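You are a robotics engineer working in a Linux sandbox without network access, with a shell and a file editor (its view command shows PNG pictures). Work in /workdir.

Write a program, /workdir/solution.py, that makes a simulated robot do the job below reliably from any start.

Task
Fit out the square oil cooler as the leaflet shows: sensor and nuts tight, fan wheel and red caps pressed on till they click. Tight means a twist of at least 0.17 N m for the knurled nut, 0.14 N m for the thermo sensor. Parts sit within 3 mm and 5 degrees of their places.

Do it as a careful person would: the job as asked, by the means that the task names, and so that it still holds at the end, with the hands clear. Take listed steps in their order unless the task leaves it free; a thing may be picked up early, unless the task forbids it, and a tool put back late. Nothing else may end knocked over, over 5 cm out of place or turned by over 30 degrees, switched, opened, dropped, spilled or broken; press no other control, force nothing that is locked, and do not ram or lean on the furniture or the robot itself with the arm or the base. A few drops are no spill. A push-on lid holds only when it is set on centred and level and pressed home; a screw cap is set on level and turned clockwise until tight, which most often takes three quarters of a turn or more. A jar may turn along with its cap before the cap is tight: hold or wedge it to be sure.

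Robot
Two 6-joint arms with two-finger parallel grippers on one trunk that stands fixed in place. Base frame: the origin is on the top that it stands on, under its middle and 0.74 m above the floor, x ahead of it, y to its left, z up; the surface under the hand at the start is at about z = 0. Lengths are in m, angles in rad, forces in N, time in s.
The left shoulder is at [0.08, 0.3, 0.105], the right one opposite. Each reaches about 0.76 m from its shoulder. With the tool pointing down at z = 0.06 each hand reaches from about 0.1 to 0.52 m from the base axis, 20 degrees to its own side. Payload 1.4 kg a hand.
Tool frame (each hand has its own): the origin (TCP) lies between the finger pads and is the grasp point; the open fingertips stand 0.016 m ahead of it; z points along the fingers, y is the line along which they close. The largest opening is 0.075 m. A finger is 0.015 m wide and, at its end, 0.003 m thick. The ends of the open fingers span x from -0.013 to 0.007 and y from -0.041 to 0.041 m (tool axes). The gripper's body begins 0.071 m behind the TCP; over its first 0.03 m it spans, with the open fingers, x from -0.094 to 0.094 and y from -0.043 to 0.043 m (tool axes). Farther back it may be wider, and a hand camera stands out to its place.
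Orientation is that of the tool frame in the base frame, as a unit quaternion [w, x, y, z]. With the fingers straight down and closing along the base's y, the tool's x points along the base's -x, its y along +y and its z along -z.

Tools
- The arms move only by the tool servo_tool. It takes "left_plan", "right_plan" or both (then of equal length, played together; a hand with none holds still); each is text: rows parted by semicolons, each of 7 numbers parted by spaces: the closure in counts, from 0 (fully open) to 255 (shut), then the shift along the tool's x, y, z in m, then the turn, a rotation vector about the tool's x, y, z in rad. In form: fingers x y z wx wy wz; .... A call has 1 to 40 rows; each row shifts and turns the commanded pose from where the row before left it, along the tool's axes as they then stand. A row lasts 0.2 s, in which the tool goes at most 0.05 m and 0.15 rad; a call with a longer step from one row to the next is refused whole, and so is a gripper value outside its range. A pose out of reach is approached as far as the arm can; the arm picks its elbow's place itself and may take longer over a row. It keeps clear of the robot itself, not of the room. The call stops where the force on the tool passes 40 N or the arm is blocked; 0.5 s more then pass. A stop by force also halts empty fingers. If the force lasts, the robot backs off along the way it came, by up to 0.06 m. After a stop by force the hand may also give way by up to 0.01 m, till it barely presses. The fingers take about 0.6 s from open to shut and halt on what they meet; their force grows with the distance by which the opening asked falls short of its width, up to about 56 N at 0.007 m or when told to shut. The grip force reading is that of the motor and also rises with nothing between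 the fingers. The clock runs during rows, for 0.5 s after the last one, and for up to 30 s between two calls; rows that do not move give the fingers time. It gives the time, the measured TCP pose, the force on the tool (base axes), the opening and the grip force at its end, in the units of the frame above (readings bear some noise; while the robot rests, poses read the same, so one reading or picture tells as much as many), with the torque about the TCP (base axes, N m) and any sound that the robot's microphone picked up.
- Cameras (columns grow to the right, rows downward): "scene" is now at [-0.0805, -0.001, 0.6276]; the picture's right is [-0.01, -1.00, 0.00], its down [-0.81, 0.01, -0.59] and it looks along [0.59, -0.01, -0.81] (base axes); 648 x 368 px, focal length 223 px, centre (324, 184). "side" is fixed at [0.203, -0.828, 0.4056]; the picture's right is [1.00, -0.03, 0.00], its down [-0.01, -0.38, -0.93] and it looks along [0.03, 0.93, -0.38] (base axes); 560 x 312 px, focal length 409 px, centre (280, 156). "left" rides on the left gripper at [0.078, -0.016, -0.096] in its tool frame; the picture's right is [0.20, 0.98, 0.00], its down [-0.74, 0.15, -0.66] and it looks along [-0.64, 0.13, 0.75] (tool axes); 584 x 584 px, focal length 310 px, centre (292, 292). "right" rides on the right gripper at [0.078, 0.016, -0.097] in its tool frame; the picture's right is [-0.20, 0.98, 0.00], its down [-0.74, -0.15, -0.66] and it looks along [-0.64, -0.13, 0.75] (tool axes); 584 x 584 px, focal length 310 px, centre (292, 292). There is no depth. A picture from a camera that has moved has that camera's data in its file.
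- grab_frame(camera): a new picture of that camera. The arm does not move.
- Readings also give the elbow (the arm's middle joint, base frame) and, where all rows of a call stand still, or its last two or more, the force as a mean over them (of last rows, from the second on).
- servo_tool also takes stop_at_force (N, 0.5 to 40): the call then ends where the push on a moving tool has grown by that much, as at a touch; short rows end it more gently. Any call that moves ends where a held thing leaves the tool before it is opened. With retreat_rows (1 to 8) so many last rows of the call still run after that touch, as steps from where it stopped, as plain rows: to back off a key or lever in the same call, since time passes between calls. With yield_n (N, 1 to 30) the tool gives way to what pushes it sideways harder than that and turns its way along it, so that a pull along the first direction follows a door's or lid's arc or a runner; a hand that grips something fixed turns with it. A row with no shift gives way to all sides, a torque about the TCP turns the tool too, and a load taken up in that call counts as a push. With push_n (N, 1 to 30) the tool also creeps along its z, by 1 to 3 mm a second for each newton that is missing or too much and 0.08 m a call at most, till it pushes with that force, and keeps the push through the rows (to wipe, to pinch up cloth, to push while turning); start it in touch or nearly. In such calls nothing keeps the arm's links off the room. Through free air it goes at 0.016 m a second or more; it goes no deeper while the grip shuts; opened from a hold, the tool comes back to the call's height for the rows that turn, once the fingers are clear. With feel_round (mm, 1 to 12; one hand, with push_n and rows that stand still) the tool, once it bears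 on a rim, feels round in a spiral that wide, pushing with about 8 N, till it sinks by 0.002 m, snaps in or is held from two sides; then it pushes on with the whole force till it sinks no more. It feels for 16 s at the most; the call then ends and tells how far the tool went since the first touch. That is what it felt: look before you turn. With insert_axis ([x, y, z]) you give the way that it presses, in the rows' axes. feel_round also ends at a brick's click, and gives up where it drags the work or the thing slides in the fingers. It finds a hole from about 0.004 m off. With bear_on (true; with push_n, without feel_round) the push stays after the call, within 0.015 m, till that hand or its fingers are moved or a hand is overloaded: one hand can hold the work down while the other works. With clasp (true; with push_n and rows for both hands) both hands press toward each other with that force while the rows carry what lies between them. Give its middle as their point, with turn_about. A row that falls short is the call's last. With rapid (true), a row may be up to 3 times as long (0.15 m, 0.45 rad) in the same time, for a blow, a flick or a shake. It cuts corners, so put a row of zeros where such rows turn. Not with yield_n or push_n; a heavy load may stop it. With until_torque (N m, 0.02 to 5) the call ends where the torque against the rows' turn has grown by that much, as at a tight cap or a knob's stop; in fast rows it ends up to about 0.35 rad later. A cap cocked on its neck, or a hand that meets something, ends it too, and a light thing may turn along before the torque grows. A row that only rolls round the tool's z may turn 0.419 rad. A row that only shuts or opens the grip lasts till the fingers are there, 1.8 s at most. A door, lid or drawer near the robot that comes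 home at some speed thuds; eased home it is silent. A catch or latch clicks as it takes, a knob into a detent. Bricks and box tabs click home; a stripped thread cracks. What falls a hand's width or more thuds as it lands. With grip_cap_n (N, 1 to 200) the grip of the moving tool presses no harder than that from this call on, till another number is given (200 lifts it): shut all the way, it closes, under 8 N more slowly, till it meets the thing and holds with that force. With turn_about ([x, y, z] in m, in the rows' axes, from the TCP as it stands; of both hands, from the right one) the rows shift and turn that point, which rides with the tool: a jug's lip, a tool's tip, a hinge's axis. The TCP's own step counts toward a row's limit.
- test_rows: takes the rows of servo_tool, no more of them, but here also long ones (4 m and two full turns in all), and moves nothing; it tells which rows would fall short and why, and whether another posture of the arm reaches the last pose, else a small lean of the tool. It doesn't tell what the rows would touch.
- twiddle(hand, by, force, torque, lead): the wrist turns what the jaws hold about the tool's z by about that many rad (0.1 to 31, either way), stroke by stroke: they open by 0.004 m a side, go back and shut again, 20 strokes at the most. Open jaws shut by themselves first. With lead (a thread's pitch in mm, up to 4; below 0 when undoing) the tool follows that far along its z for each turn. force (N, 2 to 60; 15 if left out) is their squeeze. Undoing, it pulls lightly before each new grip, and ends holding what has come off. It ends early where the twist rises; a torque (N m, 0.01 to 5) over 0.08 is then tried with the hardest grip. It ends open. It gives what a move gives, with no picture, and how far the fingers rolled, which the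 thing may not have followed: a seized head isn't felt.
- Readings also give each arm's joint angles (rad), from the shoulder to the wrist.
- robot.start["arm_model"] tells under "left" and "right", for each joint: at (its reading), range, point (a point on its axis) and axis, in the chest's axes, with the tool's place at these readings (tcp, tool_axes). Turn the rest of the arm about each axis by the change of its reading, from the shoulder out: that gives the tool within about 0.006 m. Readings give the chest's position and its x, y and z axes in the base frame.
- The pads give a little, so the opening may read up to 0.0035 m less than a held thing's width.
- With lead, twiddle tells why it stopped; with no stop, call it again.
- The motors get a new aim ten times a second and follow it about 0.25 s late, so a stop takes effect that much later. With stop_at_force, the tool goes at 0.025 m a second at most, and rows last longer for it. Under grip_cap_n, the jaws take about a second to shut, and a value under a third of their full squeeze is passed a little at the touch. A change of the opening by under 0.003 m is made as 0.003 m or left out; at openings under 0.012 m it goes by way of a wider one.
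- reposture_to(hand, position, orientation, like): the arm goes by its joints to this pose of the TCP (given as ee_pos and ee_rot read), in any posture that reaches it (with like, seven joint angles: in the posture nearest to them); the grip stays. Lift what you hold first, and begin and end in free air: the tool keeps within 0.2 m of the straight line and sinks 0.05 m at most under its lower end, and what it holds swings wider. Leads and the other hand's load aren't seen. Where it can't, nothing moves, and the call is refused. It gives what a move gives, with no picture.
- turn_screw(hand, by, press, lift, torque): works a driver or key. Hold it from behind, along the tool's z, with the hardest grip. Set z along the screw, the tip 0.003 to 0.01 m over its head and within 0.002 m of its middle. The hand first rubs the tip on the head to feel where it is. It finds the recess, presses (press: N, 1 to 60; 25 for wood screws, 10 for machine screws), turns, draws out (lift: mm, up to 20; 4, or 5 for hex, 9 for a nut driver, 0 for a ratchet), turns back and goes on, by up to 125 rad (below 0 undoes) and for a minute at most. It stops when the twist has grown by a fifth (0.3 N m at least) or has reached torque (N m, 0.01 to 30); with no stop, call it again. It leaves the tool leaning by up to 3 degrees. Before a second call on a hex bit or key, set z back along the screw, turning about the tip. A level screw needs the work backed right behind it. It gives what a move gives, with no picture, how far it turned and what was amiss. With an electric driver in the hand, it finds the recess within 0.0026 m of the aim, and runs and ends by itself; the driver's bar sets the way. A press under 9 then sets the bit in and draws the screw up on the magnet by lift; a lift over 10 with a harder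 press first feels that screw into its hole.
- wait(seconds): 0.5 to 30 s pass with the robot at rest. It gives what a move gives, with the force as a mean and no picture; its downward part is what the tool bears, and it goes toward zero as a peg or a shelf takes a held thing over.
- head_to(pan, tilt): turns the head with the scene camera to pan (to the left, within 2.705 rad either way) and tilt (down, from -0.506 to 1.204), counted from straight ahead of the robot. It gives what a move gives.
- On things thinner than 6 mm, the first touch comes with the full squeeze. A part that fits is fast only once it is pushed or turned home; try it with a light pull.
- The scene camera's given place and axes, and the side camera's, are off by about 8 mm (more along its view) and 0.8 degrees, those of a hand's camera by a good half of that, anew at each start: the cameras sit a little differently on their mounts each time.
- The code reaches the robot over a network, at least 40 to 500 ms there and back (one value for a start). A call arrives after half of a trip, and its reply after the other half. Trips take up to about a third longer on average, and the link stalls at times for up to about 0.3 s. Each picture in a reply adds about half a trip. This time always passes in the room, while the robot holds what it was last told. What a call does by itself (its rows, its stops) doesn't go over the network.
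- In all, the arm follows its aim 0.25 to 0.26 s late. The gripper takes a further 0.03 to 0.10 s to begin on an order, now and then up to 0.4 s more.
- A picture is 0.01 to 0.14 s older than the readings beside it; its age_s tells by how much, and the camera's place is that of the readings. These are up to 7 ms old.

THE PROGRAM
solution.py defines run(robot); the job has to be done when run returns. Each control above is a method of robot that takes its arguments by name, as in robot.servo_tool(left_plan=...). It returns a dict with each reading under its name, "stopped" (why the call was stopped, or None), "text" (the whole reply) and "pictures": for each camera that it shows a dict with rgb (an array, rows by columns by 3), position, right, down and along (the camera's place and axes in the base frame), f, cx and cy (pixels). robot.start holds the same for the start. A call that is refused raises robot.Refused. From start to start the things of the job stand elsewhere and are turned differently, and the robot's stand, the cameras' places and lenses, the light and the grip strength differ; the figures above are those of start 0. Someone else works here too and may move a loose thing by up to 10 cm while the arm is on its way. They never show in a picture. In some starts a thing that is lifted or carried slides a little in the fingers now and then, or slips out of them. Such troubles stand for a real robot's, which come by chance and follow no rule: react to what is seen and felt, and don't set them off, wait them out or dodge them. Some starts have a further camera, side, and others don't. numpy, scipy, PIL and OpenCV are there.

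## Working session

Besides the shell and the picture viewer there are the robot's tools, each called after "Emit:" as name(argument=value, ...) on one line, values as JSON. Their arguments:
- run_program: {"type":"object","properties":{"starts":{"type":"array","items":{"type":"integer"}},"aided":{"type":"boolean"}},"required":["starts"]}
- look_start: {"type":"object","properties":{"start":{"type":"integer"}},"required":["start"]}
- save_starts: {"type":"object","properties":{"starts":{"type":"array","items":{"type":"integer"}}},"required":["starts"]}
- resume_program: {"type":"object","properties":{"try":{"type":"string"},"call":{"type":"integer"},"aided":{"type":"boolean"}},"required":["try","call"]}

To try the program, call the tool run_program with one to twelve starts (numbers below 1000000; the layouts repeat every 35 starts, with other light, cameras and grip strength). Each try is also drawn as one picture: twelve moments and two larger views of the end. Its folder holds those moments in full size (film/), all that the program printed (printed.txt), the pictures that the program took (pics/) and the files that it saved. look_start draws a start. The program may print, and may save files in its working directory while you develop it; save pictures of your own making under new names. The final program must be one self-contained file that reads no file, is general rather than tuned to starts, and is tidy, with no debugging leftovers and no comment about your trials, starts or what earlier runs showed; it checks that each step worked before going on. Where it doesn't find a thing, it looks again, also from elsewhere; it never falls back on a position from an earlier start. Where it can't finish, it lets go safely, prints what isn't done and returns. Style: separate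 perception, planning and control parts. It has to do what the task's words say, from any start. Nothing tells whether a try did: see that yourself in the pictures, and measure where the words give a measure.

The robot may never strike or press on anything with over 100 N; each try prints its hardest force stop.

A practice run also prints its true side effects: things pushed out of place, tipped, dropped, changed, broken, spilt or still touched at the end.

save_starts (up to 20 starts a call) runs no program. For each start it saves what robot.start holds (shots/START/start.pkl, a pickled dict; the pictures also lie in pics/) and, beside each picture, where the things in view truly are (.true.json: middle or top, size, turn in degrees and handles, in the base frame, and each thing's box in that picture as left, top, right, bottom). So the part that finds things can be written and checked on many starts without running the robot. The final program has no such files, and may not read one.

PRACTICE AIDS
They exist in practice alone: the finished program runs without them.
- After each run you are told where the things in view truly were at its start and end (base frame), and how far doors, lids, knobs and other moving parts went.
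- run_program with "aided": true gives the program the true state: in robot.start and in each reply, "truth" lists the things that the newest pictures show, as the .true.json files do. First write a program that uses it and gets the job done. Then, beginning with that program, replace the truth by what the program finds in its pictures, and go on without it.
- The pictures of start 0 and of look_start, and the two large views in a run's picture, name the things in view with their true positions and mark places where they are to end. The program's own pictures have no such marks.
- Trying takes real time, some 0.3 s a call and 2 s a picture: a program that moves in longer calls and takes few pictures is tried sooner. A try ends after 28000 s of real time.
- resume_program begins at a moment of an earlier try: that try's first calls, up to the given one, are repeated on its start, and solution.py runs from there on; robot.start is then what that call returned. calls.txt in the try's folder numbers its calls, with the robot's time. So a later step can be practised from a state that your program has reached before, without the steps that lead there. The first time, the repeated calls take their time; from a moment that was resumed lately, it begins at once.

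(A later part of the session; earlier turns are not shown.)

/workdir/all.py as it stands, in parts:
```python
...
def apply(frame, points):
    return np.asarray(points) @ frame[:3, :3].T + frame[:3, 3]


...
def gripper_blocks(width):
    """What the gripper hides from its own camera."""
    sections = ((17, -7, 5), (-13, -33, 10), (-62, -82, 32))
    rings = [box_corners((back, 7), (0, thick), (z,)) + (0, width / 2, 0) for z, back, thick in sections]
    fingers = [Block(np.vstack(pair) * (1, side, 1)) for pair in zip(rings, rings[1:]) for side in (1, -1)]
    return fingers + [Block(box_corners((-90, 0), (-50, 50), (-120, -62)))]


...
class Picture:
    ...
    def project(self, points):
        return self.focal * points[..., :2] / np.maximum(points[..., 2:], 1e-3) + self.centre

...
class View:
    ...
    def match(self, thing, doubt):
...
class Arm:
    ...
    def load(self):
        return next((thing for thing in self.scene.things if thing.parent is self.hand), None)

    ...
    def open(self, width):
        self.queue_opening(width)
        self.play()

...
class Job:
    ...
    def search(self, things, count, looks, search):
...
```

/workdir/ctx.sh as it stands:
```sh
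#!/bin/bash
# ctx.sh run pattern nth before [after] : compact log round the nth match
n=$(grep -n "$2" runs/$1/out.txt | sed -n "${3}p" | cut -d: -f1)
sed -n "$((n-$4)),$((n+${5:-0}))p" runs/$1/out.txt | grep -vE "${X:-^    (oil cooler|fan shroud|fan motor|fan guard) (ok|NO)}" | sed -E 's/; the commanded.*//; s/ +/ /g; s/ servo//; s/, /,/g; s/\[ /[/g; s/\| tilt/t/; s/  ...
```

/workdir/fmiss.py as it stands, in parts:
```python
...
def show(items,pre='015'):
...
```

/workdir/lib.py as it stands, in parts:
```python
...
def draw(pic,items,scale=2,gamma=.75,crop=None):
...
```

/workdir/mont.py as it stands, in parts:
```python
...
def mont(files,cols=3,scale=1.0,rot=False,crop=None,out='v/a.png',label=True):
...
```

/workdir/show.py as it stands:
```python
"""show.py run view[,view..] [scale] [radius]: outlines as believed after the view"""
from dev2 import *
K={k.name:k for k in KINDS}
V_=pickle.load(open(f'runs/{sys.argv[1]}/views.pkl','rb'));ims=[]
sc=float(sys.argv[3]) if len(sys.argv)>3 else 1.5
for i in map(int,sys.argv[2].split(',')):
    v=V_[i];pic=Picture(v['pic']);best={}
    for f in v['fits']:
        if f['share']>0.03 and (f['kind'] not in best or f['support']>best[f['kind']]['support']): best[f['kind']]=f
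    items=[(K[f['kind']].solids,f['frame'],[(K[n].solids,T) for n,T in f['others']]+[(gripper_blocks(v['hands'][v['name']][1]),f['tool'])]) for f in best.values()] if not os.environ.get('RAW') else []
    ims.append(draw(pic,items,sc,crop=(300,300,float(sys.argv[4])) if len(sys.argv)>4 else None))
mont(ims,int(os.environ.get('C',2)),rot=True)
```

View /workdir/v/a.png

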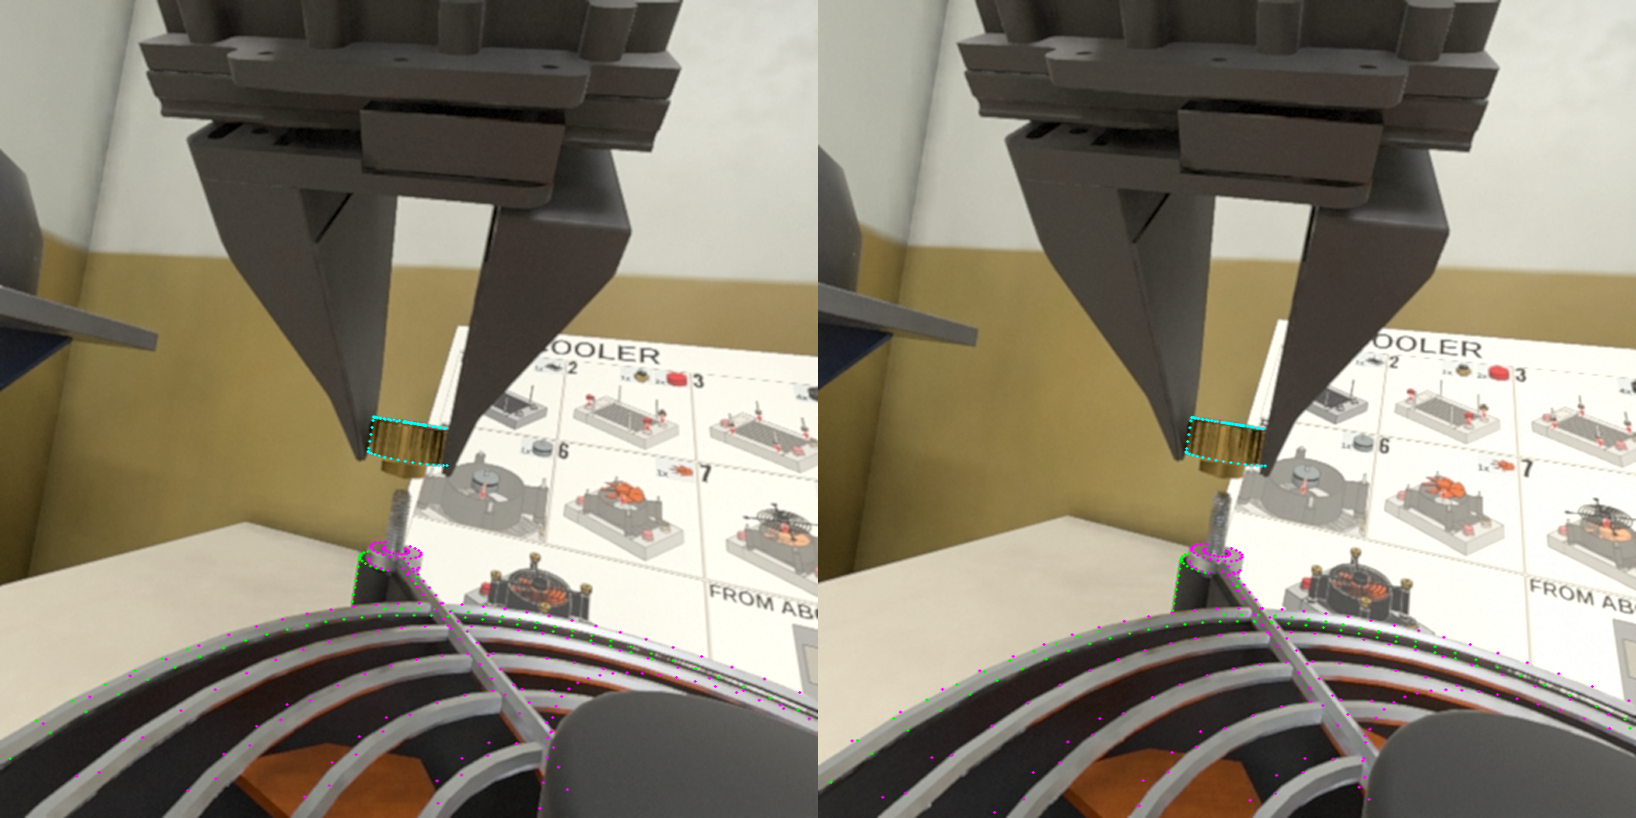

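```bash
cd /workdir
cat > estat.py <<'E'
import re,sys,glob,numpy as np,collections
R=collections.defaultdict(list)
for f in sorted(glob.glob(f'runs/{sys.argv[1]}*/out.txt')):
    s=re.search(r'start(\d+)',f).group(1);cur=None;last={}
    for l in open(f):
        m=re.match(r'    (\w+ \w+) (ok|NO) .*\((\S+) (\S+) (\S+) \|.*true \[ *(\S+) +(\S+) *\] z\[ *(\S+)',l)
        if m:
            v=np.array(m.groups()[2:],float);last[m[1]]=v[:3]-v[3:]
            if cur and m[1]==kind and 'oil cooler' in last: cur['e'].append(last[kind]-last['oil cooler'])
        if l.startswith('TAKE'): kind=' '.join(l.split()[1:3]);cur=None
        m=re.match(r'PLAN (\w+) score \S+ lean (\d+) seat',l)
        if m and not prev.startswith('TAKE'): cur=dict(s=s,lean=int(m[2]),e=[],wig=0,end='?');R[kind].append(cur)
        if cur and re.search(r'servo 17  p',l) and cur['e']: cur['wig']+=1
        if cur and l.startswith(('RELEASE','PRINT')): cur['end']=l[0];cur=None
        prev=l
for k,v in R.items():
    print(k,len(v),'|',' '.join('%s%d°%s%s%s'%('s'+c['s']+':' if c['wig'] or c['end']!='R' else '',c['lean'],'%.0f'%np.hypot(*c['e'][1][:2]) if len(c['e'])>1 else '','w'*c['wig'],'' if c['end']=='R' else '!') for c in sorted(v,key=lambda c:c['lean'])))
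E
python3 estat.py 019
```

```text
thermo sensor 13 | 0°1 0°1 0°1 0°1 s0:5°0w 5°0 5°1 20°1 30°0 45°2 47°1 s29:51°1wwwwwwwww! s29:51°1wwwwwwwww!
port cap 22 | 0°1 0°0 0°0 0°2 0°1 0°2 0°2 0°1 0°0 0°0 0°0 0°1 0°0 5°1 5°1 5°2 9°1 10°0 10°2 s1:15°1w 20°2 20°1
rubber spacer 46 | 10°2 10°2 10°0 10°0 10°2 10°1 10°1 s11:10°1w 10°1 s14:10°1w 10°1 s14:10°1w 10°1 10°2 10°1 10°1 15°1 15°2 15°1 15°1 15°3 15°1 15°1 15°2 15°1 15°1 s27:20°2w s7:20°2w s11:25°1www s12:25°1w s19:25°2wwww 25°1 25°1 25°0 25°1 30°1 30°2 s12:30°2wwwwwww s14:30°3w s19:30°3www 30°3 45°15 s14:45°10w 45°2 45°0 45°12
fan shroud 9 | 15°1 15°0 15°0 20°1 20°1 20°1 20°1 20°1 25°2
fan motor 9 | s0:5°1w 5°1 5°1 5°1 5°0 5°1 5°1 5°1 10°2
fan wheel 10 | 5°1 5°1 10°1 15°0 15°1 15°2 20°0 s12:30°0w 49°1 s7:55°!
fan guard 9 | 5°1 10°1 15°0 15°1 15°0 15°1 20°2 20°1 25°1
knurled nut 43 | 10°1 10°1 10°2 10°1 10°1 10°1 10°11 s27:10°3wwwwww s27:10°3wwwwwwwww! s27:10°2wwwwwww 10°1 10°1 10°1 15°1 15°1 15°1 15°2 15°1 20°2 20°1 20°1 20°2 20°2 20°1 s27:20°! 20°1 25°0 25°1 30°0 s19:30°3ww s1:35°2www s6:35°2ww s6:35°0wwwwwww s0:40°1w s7:40°1ww 45°2 s6:45°3wwwwwwwww! s12:47°2wwwww s27:47°4www s6:47°5w s11:49°2w s27:49°4w s8:49°5w
```

```bash
cd /workdir && X='lag' ./ctx.sh 019_start14 "spacer is not home" 1 11; echo; X='lag' ./ctx.sh 019_start9 "spacer is not home" 1 7 24; echo;  X='lag' ./ctx.sh 019_start11 "spacer is not home" 1 7; echo; grep -h -B12 "is not where it was" runs/019_start{1,6,8,9,12,14,19,27}/out.txt | grep " NO " | grep -v nut | cut -c1-170 | sed -E 's/ +/ /g;s/d\[.*\] \(/(/;s/\| tilt.*true/true/'
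```

```text
#189 r 17 p [182.7 58. 153.1] F [-0.1,-0.7,0.1] w 18.2 16.8 
#190 r 15 p [181.9 59. 79.7] F [0.2,1.1,1.9] w 18.2 16.9 
#191 r 1 p [181.6 59.1 79.8] F [0.3,0.6,2.0] w 18.2 17.1 
RELEASE (-2.1 -0.3 11.4 t -0.1 0.2 yaw 79.9)
#192 r 1 p [181.8 58.4 78.8] F [0.0,0.1,1.5] w 30.2 0.1 
#193 r 9 p [184.1 55.9 166.2] F [-0.4,-0.3,-2.2] w 30.2 0.0 
#194 view 44 oil cooler ok 0.65 0.74 sur 0.8 d[1.3 1.1 -0.1] (254.4 114.8 0.0 t -0.0 -0.1 yaw -91.2) true [260. 121.] z[0. 138.] tilt 0
 rubber spacer NO 0.64 0.69 sur 5.8 d[0. 0. -0.] (180.8 44.3 44.9 t -0.0 -0.1 yaw -11.4) true [193. 62.] z[45. 57.] tilt 0
PRINT Trying again: the rubber spacer is not home.

RELEASE (1.0 -0.5 11.9 t -0.0 -0.3 yaw 89.8)
#181 l 1 p [255.8 185.7 69.3] F [-0.6,-0.1,-0.8] w 30.4 0.0 
#182 l 9 p [257.2 187.1 154.6] F [-1.1,-0.5,-2.8] w 30.4 0.1 
#183 view 39 oil cooler ok 0.59 0.38 sur 1.1 d[-2. 0.9 -0.7] (291.9 281.8 0.0 t -0.0 -0.1 yaw -69.4) true [295. 279.] z[0. 138.] tilt 0
 rubber spacer ok 0.59 0.71 sur 5.0 d[2.9 -4.1 6.9] (253.8 186.2 51.9 t 4.0 0.1 yaw 20.4) true [265. 181.] z[45. 57.] tilt 0
PRINT Trying again: the rubber spacer is not home.
#184 l 1 p [256.7 187.5 154.2] F [-1.3,-0.3,-1.8] w 35.4 0.1 
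#185 r 1 p [280.4 -301.5 279.1] F [0.7,0.9,0.8] w 36.0 0.0 
TAKE rubber spacer (253.8 186.2 51.9 t 4.0 0.1 yaw 20.4) real 668 cpu 49
PLAN left score 0.60 lean 10 seat [72. -72. 45.] cpu 0.7
#186 l 17 p [251.4 186.6 103.2] F [-0.4,-0.1,1.2] w 35.4 0.1 
#187 view 40 rubber spacer ok 0.74 0.74 sur 3.7 d[4.5 -3.6 -0.6] (256.7 185.0 50.0 t 2.6 0.1 yaw 20.5) true [265. 181.] z[45. 57.] tilt 0
 oil cooler ok 0.63 0.43 sur 3.0 d[-2.3 -0.9 -2.5] (292.4 282.0 0.0 t -0.0 -0.1 yaw -69.3) true [295. 279.] z[0. 138.] tilt 0
#188 l 5 p [262.5 181.4 78.6] F [0.0,-0.1,1.8] w 35.4 0.1 
#189 view 41 rubber spacer ok 0.76 0.77 sur 1.3 d[0.5 -0.5 0.3] (261.4 183.3 47.1 t 2.0 -0.3 yaw 20.5) true [265. 181.] z[45. 57.] tilt 0
 oil cooler ok 0.61 0.37 sur 1.2 d[-0. 0.4 -0.4] (292.9 281.9 0.0 t -0.0 -0.1 yaw -69.3) true [295. 279.] z[0. 138.] tilt 0
#190 l 2 p [262.2 181.7 75.6] F [2.1,-0.7,8.6] w 35.4 0.2 
#191 l 2 p [263. 181.4 75.6] F [3.8,0.5,12.9] w 35.5 0.8 
#192 l 1 p [263.4 181.3 75.6] F [2.5,1.2,11.9] w 35.5 0.0 
#193 l 3 p [260.5 183. 92.2] F [-0.2,0.0,-0.9] w 35.4 0.0 
PRINT Trying again: the fingers did not get hold of the rubber spacer.
#194 l 1 p [260.7 182.8 92.9] F [0.9,0.6,-0.7] w 35.4 0.1 
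#195 l 6 p [260.2 183.7 149.4] F [-0.7,2.0,-2.1] w 35.4 0.1 
#196 r 1 p [280. -301.7 278.8] F [0.3,0.5,0.6] w 36.0 0.0 

RELEASE (0.3 -0.6 8.4 t -0.2 -0.5 yaw -30.3)
#190 l 1 p [310.2 304.6 70.2] F [1.4,-0.4,0.4] w 30.1 0.1 
#191 l 10 p [310.9 304. 162.4] F [-1.3,0.1,-2.7] w 30.1 0.1 
#192 view 41 oil cooler ok 0.77 0.05 sur 1.4 d[-0.1 -0.4 -0. ] (214.1 239.4 -0.0 t 0.0 0.0 yaw 80.4) true [223. 241.] z[0. 138.] tilt 0
 rubber spacer NO 0.14 0.61 sur 1.2 d[0. 0. 0.] (297.1 298.4 44.9 t 0.0 0.0 yaw 50.1) true [337. 305.] z[0. 12.] tilt 0
PRINT Trying again: the rubber spacer is not home.

 rubber spacer NO sup 0.03 share 1.00 sur 0.3 (379.4 134.7 -0.0 true [364. 184.] z[ 0. 13.] tilt 2 yaw -162.0
 rubber spacer NO sup 0.10 share 1.00 sur 0.7 (421.5 -122.2 0.0 true [ 444. -174.] z[ 0. 13.] tilt 0 yaw -86.0
 rubber spacer NO sup 0.14 share 1.00 sur 3.8 (651.1 -256.2 0.0 true [ 521. -218.] z[ 0. 12.] tilt 0 yaw 9.0
 fan guard NO sup 0.45 share 0.90 sur 0.5 (238.5 -177.5 0.0 true [ 239. -177.] z[ 0. 17.] tilt 0 yaw -83.0
 port cap NO sup 0.04 share 1.00 sur 0.5 (159.2 129.4 0.0 true [148. 75.] z[ 0. 16.] tilt 0 yaw -141.0
 rubber spacer NO sup 0.02 share 1.00 sur 0.1 (445.7 -7.0 0.0 true [472. -83.] z[ 0. 12.] tilt 1 yaw 29.0
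 rubber spacer NO sup 0.40 share 1.00 sur 2.1 (623.4 19.4 -0.0 true [624. 15.] z[ 0. 12.] tilt 0 yaw -22.0
 rubber spacer NO sup 0.09 share 0.66 sur 3.1 (421.6 14.5 0.0 true [440. 86.] z[ 0. 12.] tilt 0 yaw -102.0
 thermo sensor NO sup 0.03 share 1.00 sur 1.2 (375.6 221.7 0.0 true [436. 194.] z[ 0. 35.] tilt 0 yaw -104.0
 rubber spacer NO sup 0.45 share 0.88 sur 1.2 (182.3 45.4 56.5 true [188. 49.] z[45. 57.] tilt 0 yaw 4.0
 fan wheel NO sup 0.05 share 0.96 sur 3.0 (492.2 620.9 -0.0 true [395. 659.] z[ 0. 24.] tilt 0 yaw -139.0
 rubber spacer NO sup 0.16 share 1.00 sur 3.3 (460.1 -106.9 0.0 true [495. -28.] z[ 0. 12.] tilt 0 yaw 134.0
```

```bash
cd /workdir && ./ctx.sh 019_start14 "spacer is not home" 1 24 | head -8; echo; ./ctx.sh 019_start9 "spacer is not home" 1 34 | head -17; echo;  ./ctx.sh 019_start11 "spacer is not home" 1 22 | head -9; echo; ./ctx.sh 019_start6 "nut is not home" 1 56 | head -16
```

```text
 rubber spacer ok 0.55 0.88 sur 3.0 d[-3.5 -9.8 1.9] (176.8 32.6 158.4 t 1.8 2.5 yaw -12.1) true [188. 46.] z[157. 169.] tilt 1
#184 r 4 p [182.1 53.3 174.4] F [1.4,-0.4,2.1] w 18.2 16.7  lag [0.1 -0.8 3.4]
#185 r 3 p [182.4 53.6 167.9] F [-0.2,0.6,2.4] w 18.2 16.6  lag [0.5 -0.6 1.8]
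#186 view 43 rubber spacer ok 0.49 0.88 sur 0.8 d[-0.5 -1.6 0. ] (180.6 42.4 144.5 t -0.2 -0.4 yaw -11.2) true [192. 57.] z[143. 157.] tilt 4
#187 r 3 p [182.3 54.9 161.9] F [-0.2,-1.2,2.4] w 18.2 17.0  lag [-0.2 -0.9 -1.3]
#188 r 7 p [182.3 55.3 161.7] F [-0.6,-2.3,6.2] w 18.2 17.4  lag [-0.2 -0.4 6.9]
#189 r 17 p [182.7 58. 153.1] F [-0.1,-0.7,0.1] w 18.2 16.8 
#190 r 15 p [181.9 59. 79.7] F [0.2,1.1,1.9] w 18.2 16.9  lag [0.2 2. -0.2]

 knurled nut ok 0.60 1.00 sur 1.4 d[-0.6 0.6 0.2] (547.8 -18.6 -0.1 t -0.0 0.0 yaw -0.0) true [549. -23.] z[0. 16.] tilt 0
 rubber spacer ok 0.59 1.00 sur 2.2 d[0.1 0. -0.1] (479.1 -97.8 -0.0 t -0.0 0.0 yaw -0.0) true [479. -102.] z[0. 12.] tilt 0
#168 l 2 p [564.1 -83.2 26.4] F [2.3,-2.6,0.6] w 36.2 0.1  lag [-0.3 -2. 4. ]
#169 l 3 p [563.5 -82.3 16.4] F [5.5,-3.3,0.3] w 36.2 0.0  lag [-0.7 -1.1 -1.8]
#170 l 1 {G 20} p [564.6 -81.1 15.9] F [-5.5,3.0,0.4] w 18.5 18.5 
#171 l 3 p [562.5 -82.2 41.7] F [2.0,-0.4,-1.1] w 18.4 18.7 
PLAN left score 0.54 lean 45 seat [72. -72. 45.] cpu 0.0
#172 l 20 p [247.2 192.4 176.4] F [0.1,-1.2,0.8] w 18.4 18.7 
#173 view 37 rubber spacer ok 0.62 0.87 sur 3.1 d[-8.7 6.1 3.6] (240.6 191.8 164.8 t 6.4 0.5 yaw 22.4) true [254. 187.] z[161. 173.] tilt 1
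#174 l 5 p [254.1 189.8 159.6] F [1.3,-0.2,2.4] w 18.4 18.3  lag [-1. 0.2 0. ]
#175 l 3 p [255.3 188.9 154.8] F [0.7,0.1,2.3] w 18.4 19.2  lag [0.4 -0.2 -0.1]
#176 view 38 rubber spacer ok 0.61 0.87 sur 1.2 d[-1.2 1.2 -0.2] (248.4 190.3 143.1 t -0.1 0.1 yaw 20.7) true [263. 184.] z[139. 154.] tilt 7
#177 l 4 p [256.7 187.8 149.6] F [0.0,1.7,2.1] w 18.4 18.7  lag [0.3 0.2 -2. ]
#178 l 7 p [256.2 186.7 144.1] F [1.9,1.2,2.3] w 18.4 18.1  lag [-0.2 -0.8 0.9]
#179 l 15 p [255.8 185.5 69.2] F [-1.5,0.4,2.5] w 18.4 19.0  lag [-0. -1.6 0.9]
#180 l 1 p [255.7 185.6 69.2] F [-1.0,0.2,0.8] w 18.4 18.7  lag [-0.1 -1.2 0. ]
RELEASE (1.0 -0.5 11.9 t -0.0 -0.3 yaw 89.8)

 rubber spacer ok 0.64 0.88 sur 4.2 d[-12.2 8.5 3.2] (283.2 292.1 164.6 t 4.5 2.0 yaw 51.0) true [306. 298.] z[161. 174.] tilt 1
#183 l 5 p [307.9 306. 166.2] F [0.9,-0.3,1.4] w 18.0 19.5  lag [-1.6 1.1 -0.1]
#184 l 3 p [309.1 306.4 162.1] F [0.6,-0.5,1.6] w 18.0 18.8  lag [-0.4 1.6 0.7]
#185 view 40 rubber spacer ok 0.61 0.90 sur 1.0 d[-1. 0.9 0. ] (295.5 299.9 143.9 t 0.1 0.3 yaw 51.1) true [319. 306.] z[140. 155.] tilt 5
#186 l 3 p [310.4 304.5 158.6] F [0.7,0.8,0.8] w 18.0 19.3  lag [-0.3 -0.3 0.5]
#187 l 7 p [310.4 304.7 148.8] F [1.6,0.7,1.3] w 18.0 19.3  lag [-0.3 -0.1 -0.8]
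#188 l 15 p [310.6 304.7 73.3] F [-0.2,-0.1,1.9] w 18.0 18.3  lag [0.4 -0.1 -1.3]
#189 l 1 p [311. 304.7 71.5] F [0.3,-0.5,1.9] w 18.0 19.4  lag [0.8 0.1 -1.8]
RELEASE (0.3 -0.6 8.4 t -0.2 -0.5 yaw -30.3)

 knurled nut ok 0.50 0.69 sur 1.5 d[0.3 -0.2 0.4] (418.4 -281.6 -0.0 t -0.0 -0.0 yaw 0.1) true [420. -279.] z[0. 16.] tilt 0
 knurled nut ok 0.70 0.58 sur 0.7 d[-0.1 -0.1 0. ] (484.0 -173.2 0.0 t 0.0 0.0 yaw 0.2) true [486. -170.] z[0. 16.] tilt 0
#329 l 2 p [470.6 -122.1 31.5] F [5.0,-5.5,1.4] w 40.0 0.0  lag [-0.4 -0.7 0.4]
#330 l 3 p [470.6 -121.1 25.8] F [3.6,-3.5,0.5] w 40.0 0.0  lag [-0.2 0.5 -1.3]
#331 l 1 {G 25} p [470.9 -121.2 25.3] F [-2.0,2.1,0.4] w 22.9 22.9 
#332 l 4 p [469.5 -118.9 45.8] F [-1.7,1.1,-2.1] w 22.9 23.3 
PLAN left score 0.68 lean 35 seat [-72. -72. 121.] cpu 0.0
#333 l 19 p [205.1 193.8 182.6] F [-0.1,-1.8,1.4] w 22.9 23.2 
#334 view 76 knurled nut ok 0.63 0.82 sur 0.9 d[-0.8 0.4 -0.1] (207.4 187.0 161.5 t -0.3 0.3 yaw 6.2) true [209. 189.] z[160. 177.] tilt 1
#335 l 3 p [206.3 194.5 169.5] F [0.7,-0.4,0.8] w 22.9 22.2  lag [-0.8 1. 0.3]
#336 l 3 p [206.1 193.8 165. ] F [0.7,-0.5,2.6] w 22.9 22.5  lag [-0.9 0.3 0.7]
#337 view 77 knurled nut ok 0.68 0.81 sur 0.2 d[0. 0. 0.1] (208.4 187.8 143.8 t 0.5 0.1 yaw 6.4) true [210. 189.] z[142. 159.] tilt 1
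#338 l 3 p [205.7 192.3 161.3] F [1.0,-0.3,1.0] w 22.9 22.6  lag [-0.9 0. 0.1]
#339 l 7 p [206.5 192. 158.2] F [-0.8,0.8,5.2] w 22.9 22.5  lag [-0. -0.3 5.4]
#340 l 17 p [207.1 190.8 156.2] F [-1.0,0.3,2.5] w 22.9 23.3 
#341 l 3 p [207.8 191.4 166.3] F [-2.2,-0.3,-3.3] w 22.9 23.0  lag [1.3 -1.1 -3. ]
```

```bash
cd /workdir && cat > held.py <<'E'
"""held.py run:view ... : crops of the held part, guess green, fits magenta/cyan"""
from dev2 import *
K={k.name:k for k in KINDS};ims=[]
for a in sys.argv[1:]:
    r,i=a.split(':');v=pickle.load(open(f'runs/{r}/views.pkl','rb'))[int(i)];pic=Picture(v['pic'])
    F=[f for f in v['fits'] if f['held']];k=K[F[0]['kind']];print(a,[round(f['support'],2) for f in F])
    c=pic.project(apply(F[0]['guess'],UP*k.height/2));cov=[(gripper_blocks(v['hands'][v['name']][1]),F[0]['tool'])]
    ims+=[draw(pic,[],3.5,crop=(*c,55)),draw(pic,[(k.solids,f['frame'],cov) for f in F],3.5,crop=(*c,55))]
mont(ims,4,rot=True)
E
python3 held.py 019_start14:42 019_start9:37 019_start11:39 019_start6:78 019_start6:77 019_start29:16
```

```text
019_start14:42 [0.49, 0.55]
019_start9:37 [0.43, 0.62]
019_start11:39 [0.43, 0.64]
019_start6:78 [0.39, 0.57]
019_start6:77 [0.66, 0.68]
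019_start29:16 [0.7]
```

View /workdir/v/a.png

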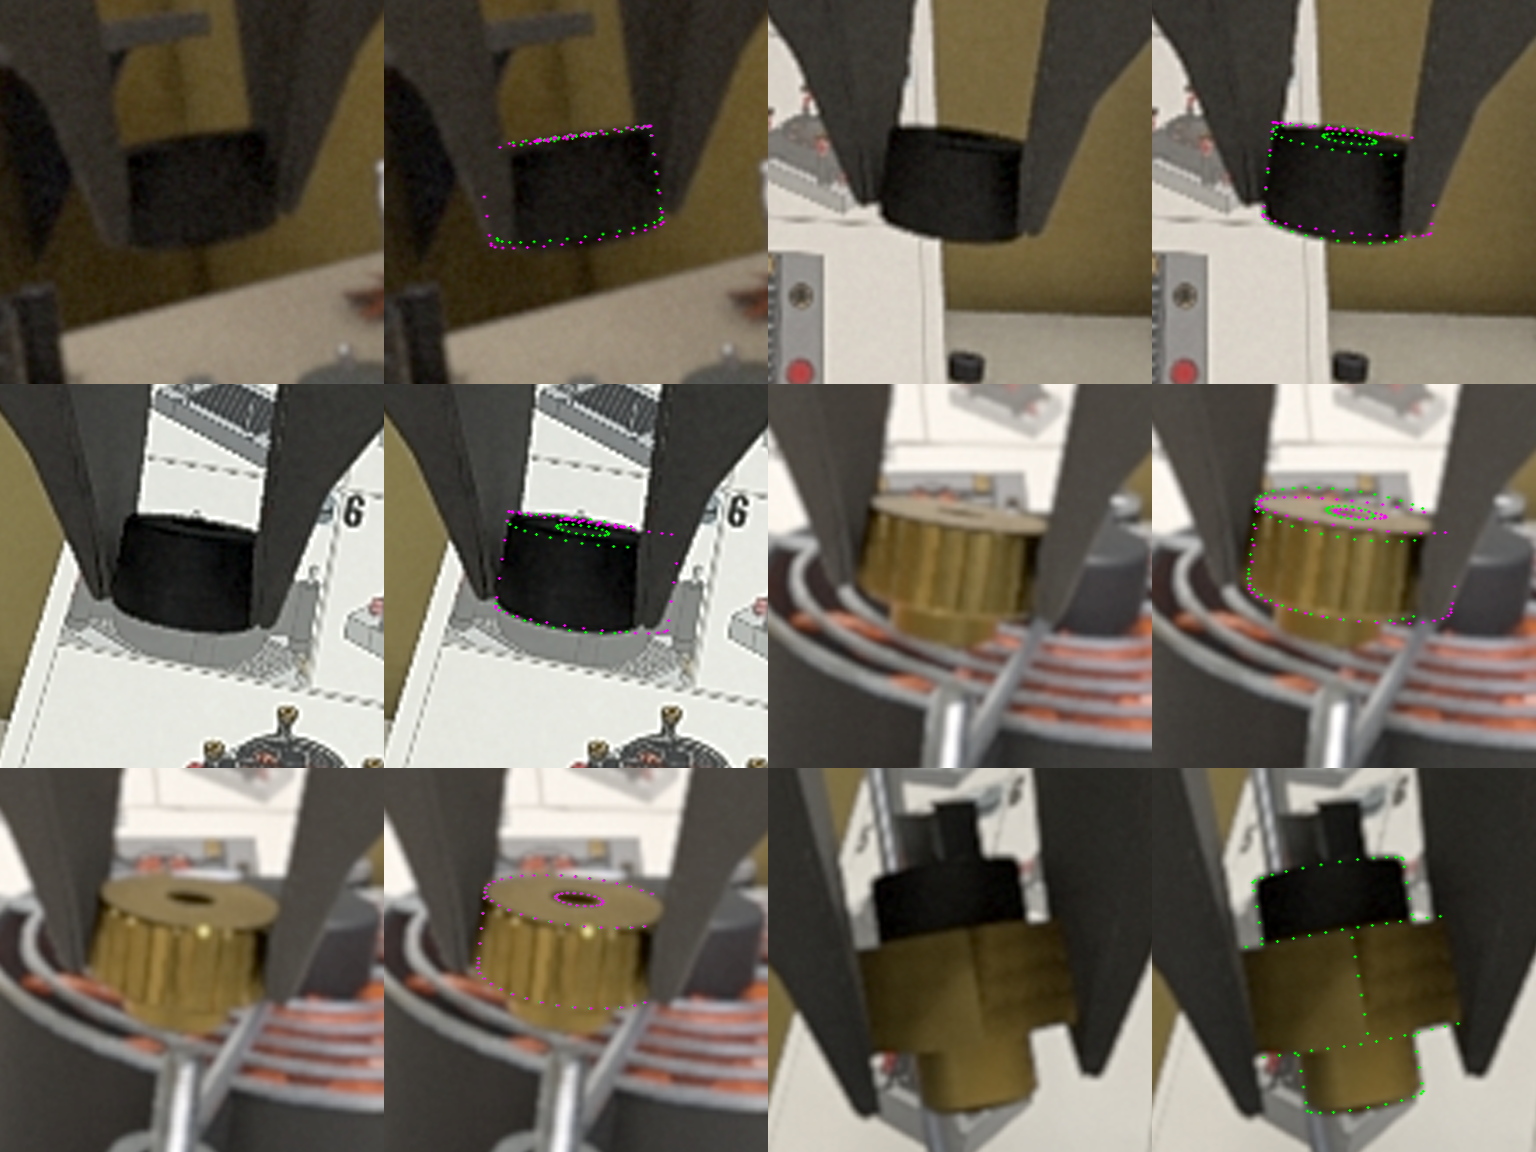

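```bash
cd /workdir && export X='^    [a-z]+ [a-z]+ (ok|NO)|pic'; ./ctx.sh 019_start7 "not get hold" 1 14;./ctx.sh 019_start7 "not get hold" 2 7; ./ctx.sh 019_start7 "not get hold" 4 14; ./ctx.sh 019_start0 "not get hold" 1 14;./ctx.sh 019_start29 "not get hold" 1 7; echo; ./ctx.sh 019_start29 "not go on" 1 8; echo; X=pic ./ctx.sh 019_start0 "not click" 1 20 18
```

```text
#19 r 2 p [616. 12. 59.8] F [1.5,1.0,1.0] w 39.0 0.1  lag [-0. -0.7 3.3]
#21 r 8 p [610.5 11.5 27.7] F [2.3,1.1,1.4] w 39.0 0.0  lag [-0.2 1.3 6.7]
#22 r 2 p [611. 11.9 25. ] F [0.4,0.4,1.0] w 39.0 0.0  lag [0.2 1.6 7.4]
#23 r 1 p [611.4 11.8 23.8] F [0.7,-0.3,1.6] w 39.0 0.1 
#24 r 5 p [610.5 10.6 58. ] F [-7.0,-3.8,-2.5] w 39.0 0.0 
PRINT Trying again: the fingers did not get hold of the thermo sensor.
#31 r 5 p [611. 7. 24.] F [4.0,2.5,0.2] w 39.0 0.1  lag [-0.6 -0.2 2.5]
#32 r 2 p [612.2 8.4 23.6] F [-6.3,-3.7,-1.0] w 39.0 0.0  lag [0.6 0.7 5.7]
#33 r 1 p [612.3 8.5 23.7] F [-5.2,-2.0,-0.7] w 39.0 0.0 
#34 r 5 p [612. 5.6 57.8] F [0.3,0.4,-0.8] w 39.0 0.1 
PRINT Trying again: the fingers did not get hold of the thermo sensor.
#471 l 7 p [284.4 300.2 280.4] F [-0.6,-0.7,-1.4] w 34.1 0.1 
#472 r 23 p [603.5 -39.8 53.3] F [3.6,1.1,0.5] w 40.3 0.1 
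#474 r 4 p [594.4 -44.7 19.6] F [1.1,0.9,1.0] w 40.3 0.0  lag [-3.4 2.6 -9.1]
#476 r 2 p [594.5 -46.8 12.1] F [5.8,3.2,1.5] w 40.3 0.0  lag [-3.5 1.8 -7.8]
#477 r 2 p [594.7 -47. 11.8] F [1.0,0.7,1.2] w 40.3 0.0  lag [-3.3 1.3 -4.5]
#478 r 1 p [594.7 -47. 11.8] F [1.3,1.8,1.3] w 40.3 0.0 
#479 r 4 p [597.5 -48.4 37. ] F [-1.2,-0.6,-1.2] w 40.3 0.1 
PRINT Trying again: the fingers did not get hold of the knurled nut.
PLAN left score 0.86 lean 10 seat [72. 72. 121.] cpu 0.5
#393 l 17 p [487.1 102.2 61.4] F [-3.2,0.2,-0.3] w 39.8 0.1 
#395 l 3 p [482.4 106.7 34.8] F [2.5,-0.6,1.0] w 39.8 0.1  lag [-1.3 1. -4.1]
#397 l 2 p [481.7 107. 28.5] F [2.5,-0.3,0.7] w 39.8 0.1  lag [-2. 0.7 -2.1]
#398 l 2 p [480.7 107.2 20.7] F [3.5,-1.6,0.3] w 39.8 0.0  lag [-3. 1.1 -6. ]
#399 l 1 p [480.7 107.3 20.7] F [3.2,-1.8,0.4] w 39.8 0.1 
#400 l 4 p [480.9 108.6 51.1] F [-0.7,-0.7,-1.7] w 39.8 0.1 
PRINT Trying again: the fingers did not get hold of the knurled nut.
#30 r 8 p [655.6 11.6 33.2] F [-6.7,-3.6,-0.5] w 39.0 0.3  lag [-0.4 -1.3 1.6]
#31 r 3 p [655.8 13.1 22.1] F [6.4,3.7,2.0] w 39.0 0.1  lag [0.2 -0.5 -5.4]
#32 r 1 p [655.8 13.1 22. ] F [5.8,3.8,2.7] w 39.0 0.0 
#33 r 5 p [605.6 8.8 62.9] F [8.4,5.7,1.0] w 39.0 0.1 
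PRINT Trying again: the fingers did not get hold of the thermo sensor.

#97 r 3 p [360.4 170.9 85.4] F [0.4,0.1,0.3] w 22.8 28.7  lag [0.4 1.2 4. ]
#98 r 7 p [361.2 170.6 78.1] F [-0.6,0.5,2.2] w 22.8 28.1  lag [1.3 0.9 5.3]
#99 r 17 p [360.5 172.3 78.6] F [-1.4,-2.2,-0.7] w 22.8 28.3 
#100 r 3 p [357.6 170.8 85.9] F [0.9,3.8,-0.9] w 22.8 28.3  lag [-0.3 -0.3 -3.3]
PRINT Trying again: the thermo sensor does not go on.

PRESS port cap
#98 l 5 p [142.2 154.8 110.9] F [1.1,-1.4,1.1] w 0.0 0.1 
#99 l 3 p [141.8 155.7 103.1] F [0.5,-1.0,1.9] w 0.0 0.1  lag [0.3 -0.5 2.1]
 oil cooler ok 0.66 0.68 sur 1.2 d[0.7 1.7 0.7] (261.1 127.6 -0.0 t -0.0 0.0 yaw -179.6) true [262. 124.] z[0. 138.] tilt 0
 port cap ok 0.85 0.91 sur 1.0 d[0.2 0. -0.2] (146.9 167.1 52.9 t -0.0 -0.1 yaw -19.8) true [148. 164.] z[52. 68.] tilt 0
#101 l 4 p [140.3 155.3 95.4] F [-0.7,1.0,0.5] w 0.0 0.2  lag [-0.9 0.1 0.5]
#102 l 3 p [140.4 154.9 90. ] F [0.5,0.5,0.9] w 0.0 0.0  lag [-0.7 -0.2 0.1]
#103 l 3 p [140.5 155.4 89.4] F [-0.2,0.8,2.5] w 0.0 0.2 ["left hand out of reach,approached as far as the arm can: row 1 (row 1: the arm would meet the robot's body; sho
#104 l 4 p [140.5 155.4 89.3] F [-0.5,0.3,3.2] w 0.0 0.1 ["left hand out of reach,approached as far as the arm can: row 1 (row 1: the arm would meet the robot's body; sho
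#105 l 5 p [140.5 155.4 89.3] F [0.1,0.2,3.0] w 0.0 0.0 ["left hand out of reach,approached as far as the arm can: row 1 (row 1: the arm would meet the robot's body; shor
#106 l 6 p [140.5 155.4 89.3] F [0.1,1.4,2.4] w 0.0 0.0 ["left hand out of reach,approached as far as the arm can: row 1 (row 1: the arm would meet the robot's body; shor
#107 l 7 p [140.5 155.4 89.3] F [-0.1,0.5,2.8] w 0.0 0.0 ["left hand out of reach,approached as far as the arm can: row 1 (row 1: the arm would meet the robot's body; sho
#108 l 8 p [140.5 155.4 89.3] F [-0.3,0.4,2.6] w 0.0 0.0 ["left hand out of reach,approached as far as the arm can: row 1 (row 1: the arm would meet the robot's body; sho
#109 l 1 p [140.6 155.4 89.4] F [-0.6,0.5,1.1] w 0.0 0.1 
#110 l 3 p [141.5 156.8 107.9] F [-1.3,1.2,-1.1] w 0.0 0.2  lag [0.1 1.1 -3.8]
PRINT Trying again: the port cap does not click.
#111 l 1 p [141.8 156.9 107.9] F [-1.0,1.0,-1.8] w 35.9 0.1 
#112 l 2 p [141.9 157.6 122.4] F [-0.3,1.4,-1.7] w 35.9 0.0  lag [-0.1 0.3 -5.3]
#113 r 1 p [284. -300.3 279.4] F [0.4,0.1,0.1] w 36.7 0.2 
PRESS port cap
#114 l 5 p [141.6 155.7 110.1] F [-1.2,0.5,1.4] w 0.0 0.0 
#115 l 3 p [143.2 153.5 101.4] F [-0.5,-0.2,2.1] w 0.0 0.0  lag [0.8 -1. 0.4]
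 oil cooler ok 0.66 0.61 sur 1.1 d[-0.9 -0. -0.3] (261.2 127.7 -0.0 t -0.0 0.0 yaw -179.6) true [262. 124.] z[0. 138.] tilt 0
 port cap ok 0.87 0.91 sur 0.7 d[-0.1 0.1 -0.1] (147.0 167.2 52.9 t -0.0 -0.2 yaw -19.8) true [147. 164.] z[52. 68.] tilt 0
#117 l 4 p [142.7 155.6 92.6] F [-1.2,-0.5,1.3] w 0.0 0.1  lag [-0.2 1.3 -0.8]
#118 l 3 p [142.9 154.8 88.1] F [0.0,-1.9,2.7] w 0.0 0.1  lag [0.1 0.6 -0.4]
#119 l 2 p [141.9 155.1 86.8] F [1.8,-1.4,9.3] w 0.0 0.1 
#120 l 2 p [142.2 154.6 86. ] F [0.2,0.2,12.7] w 0.0 0.1 ['heard: snap']
#121 l 4 p [141.9 156.1 88.4] F [1.0,-1.7,-0.4] w 0.0 0.0 
```

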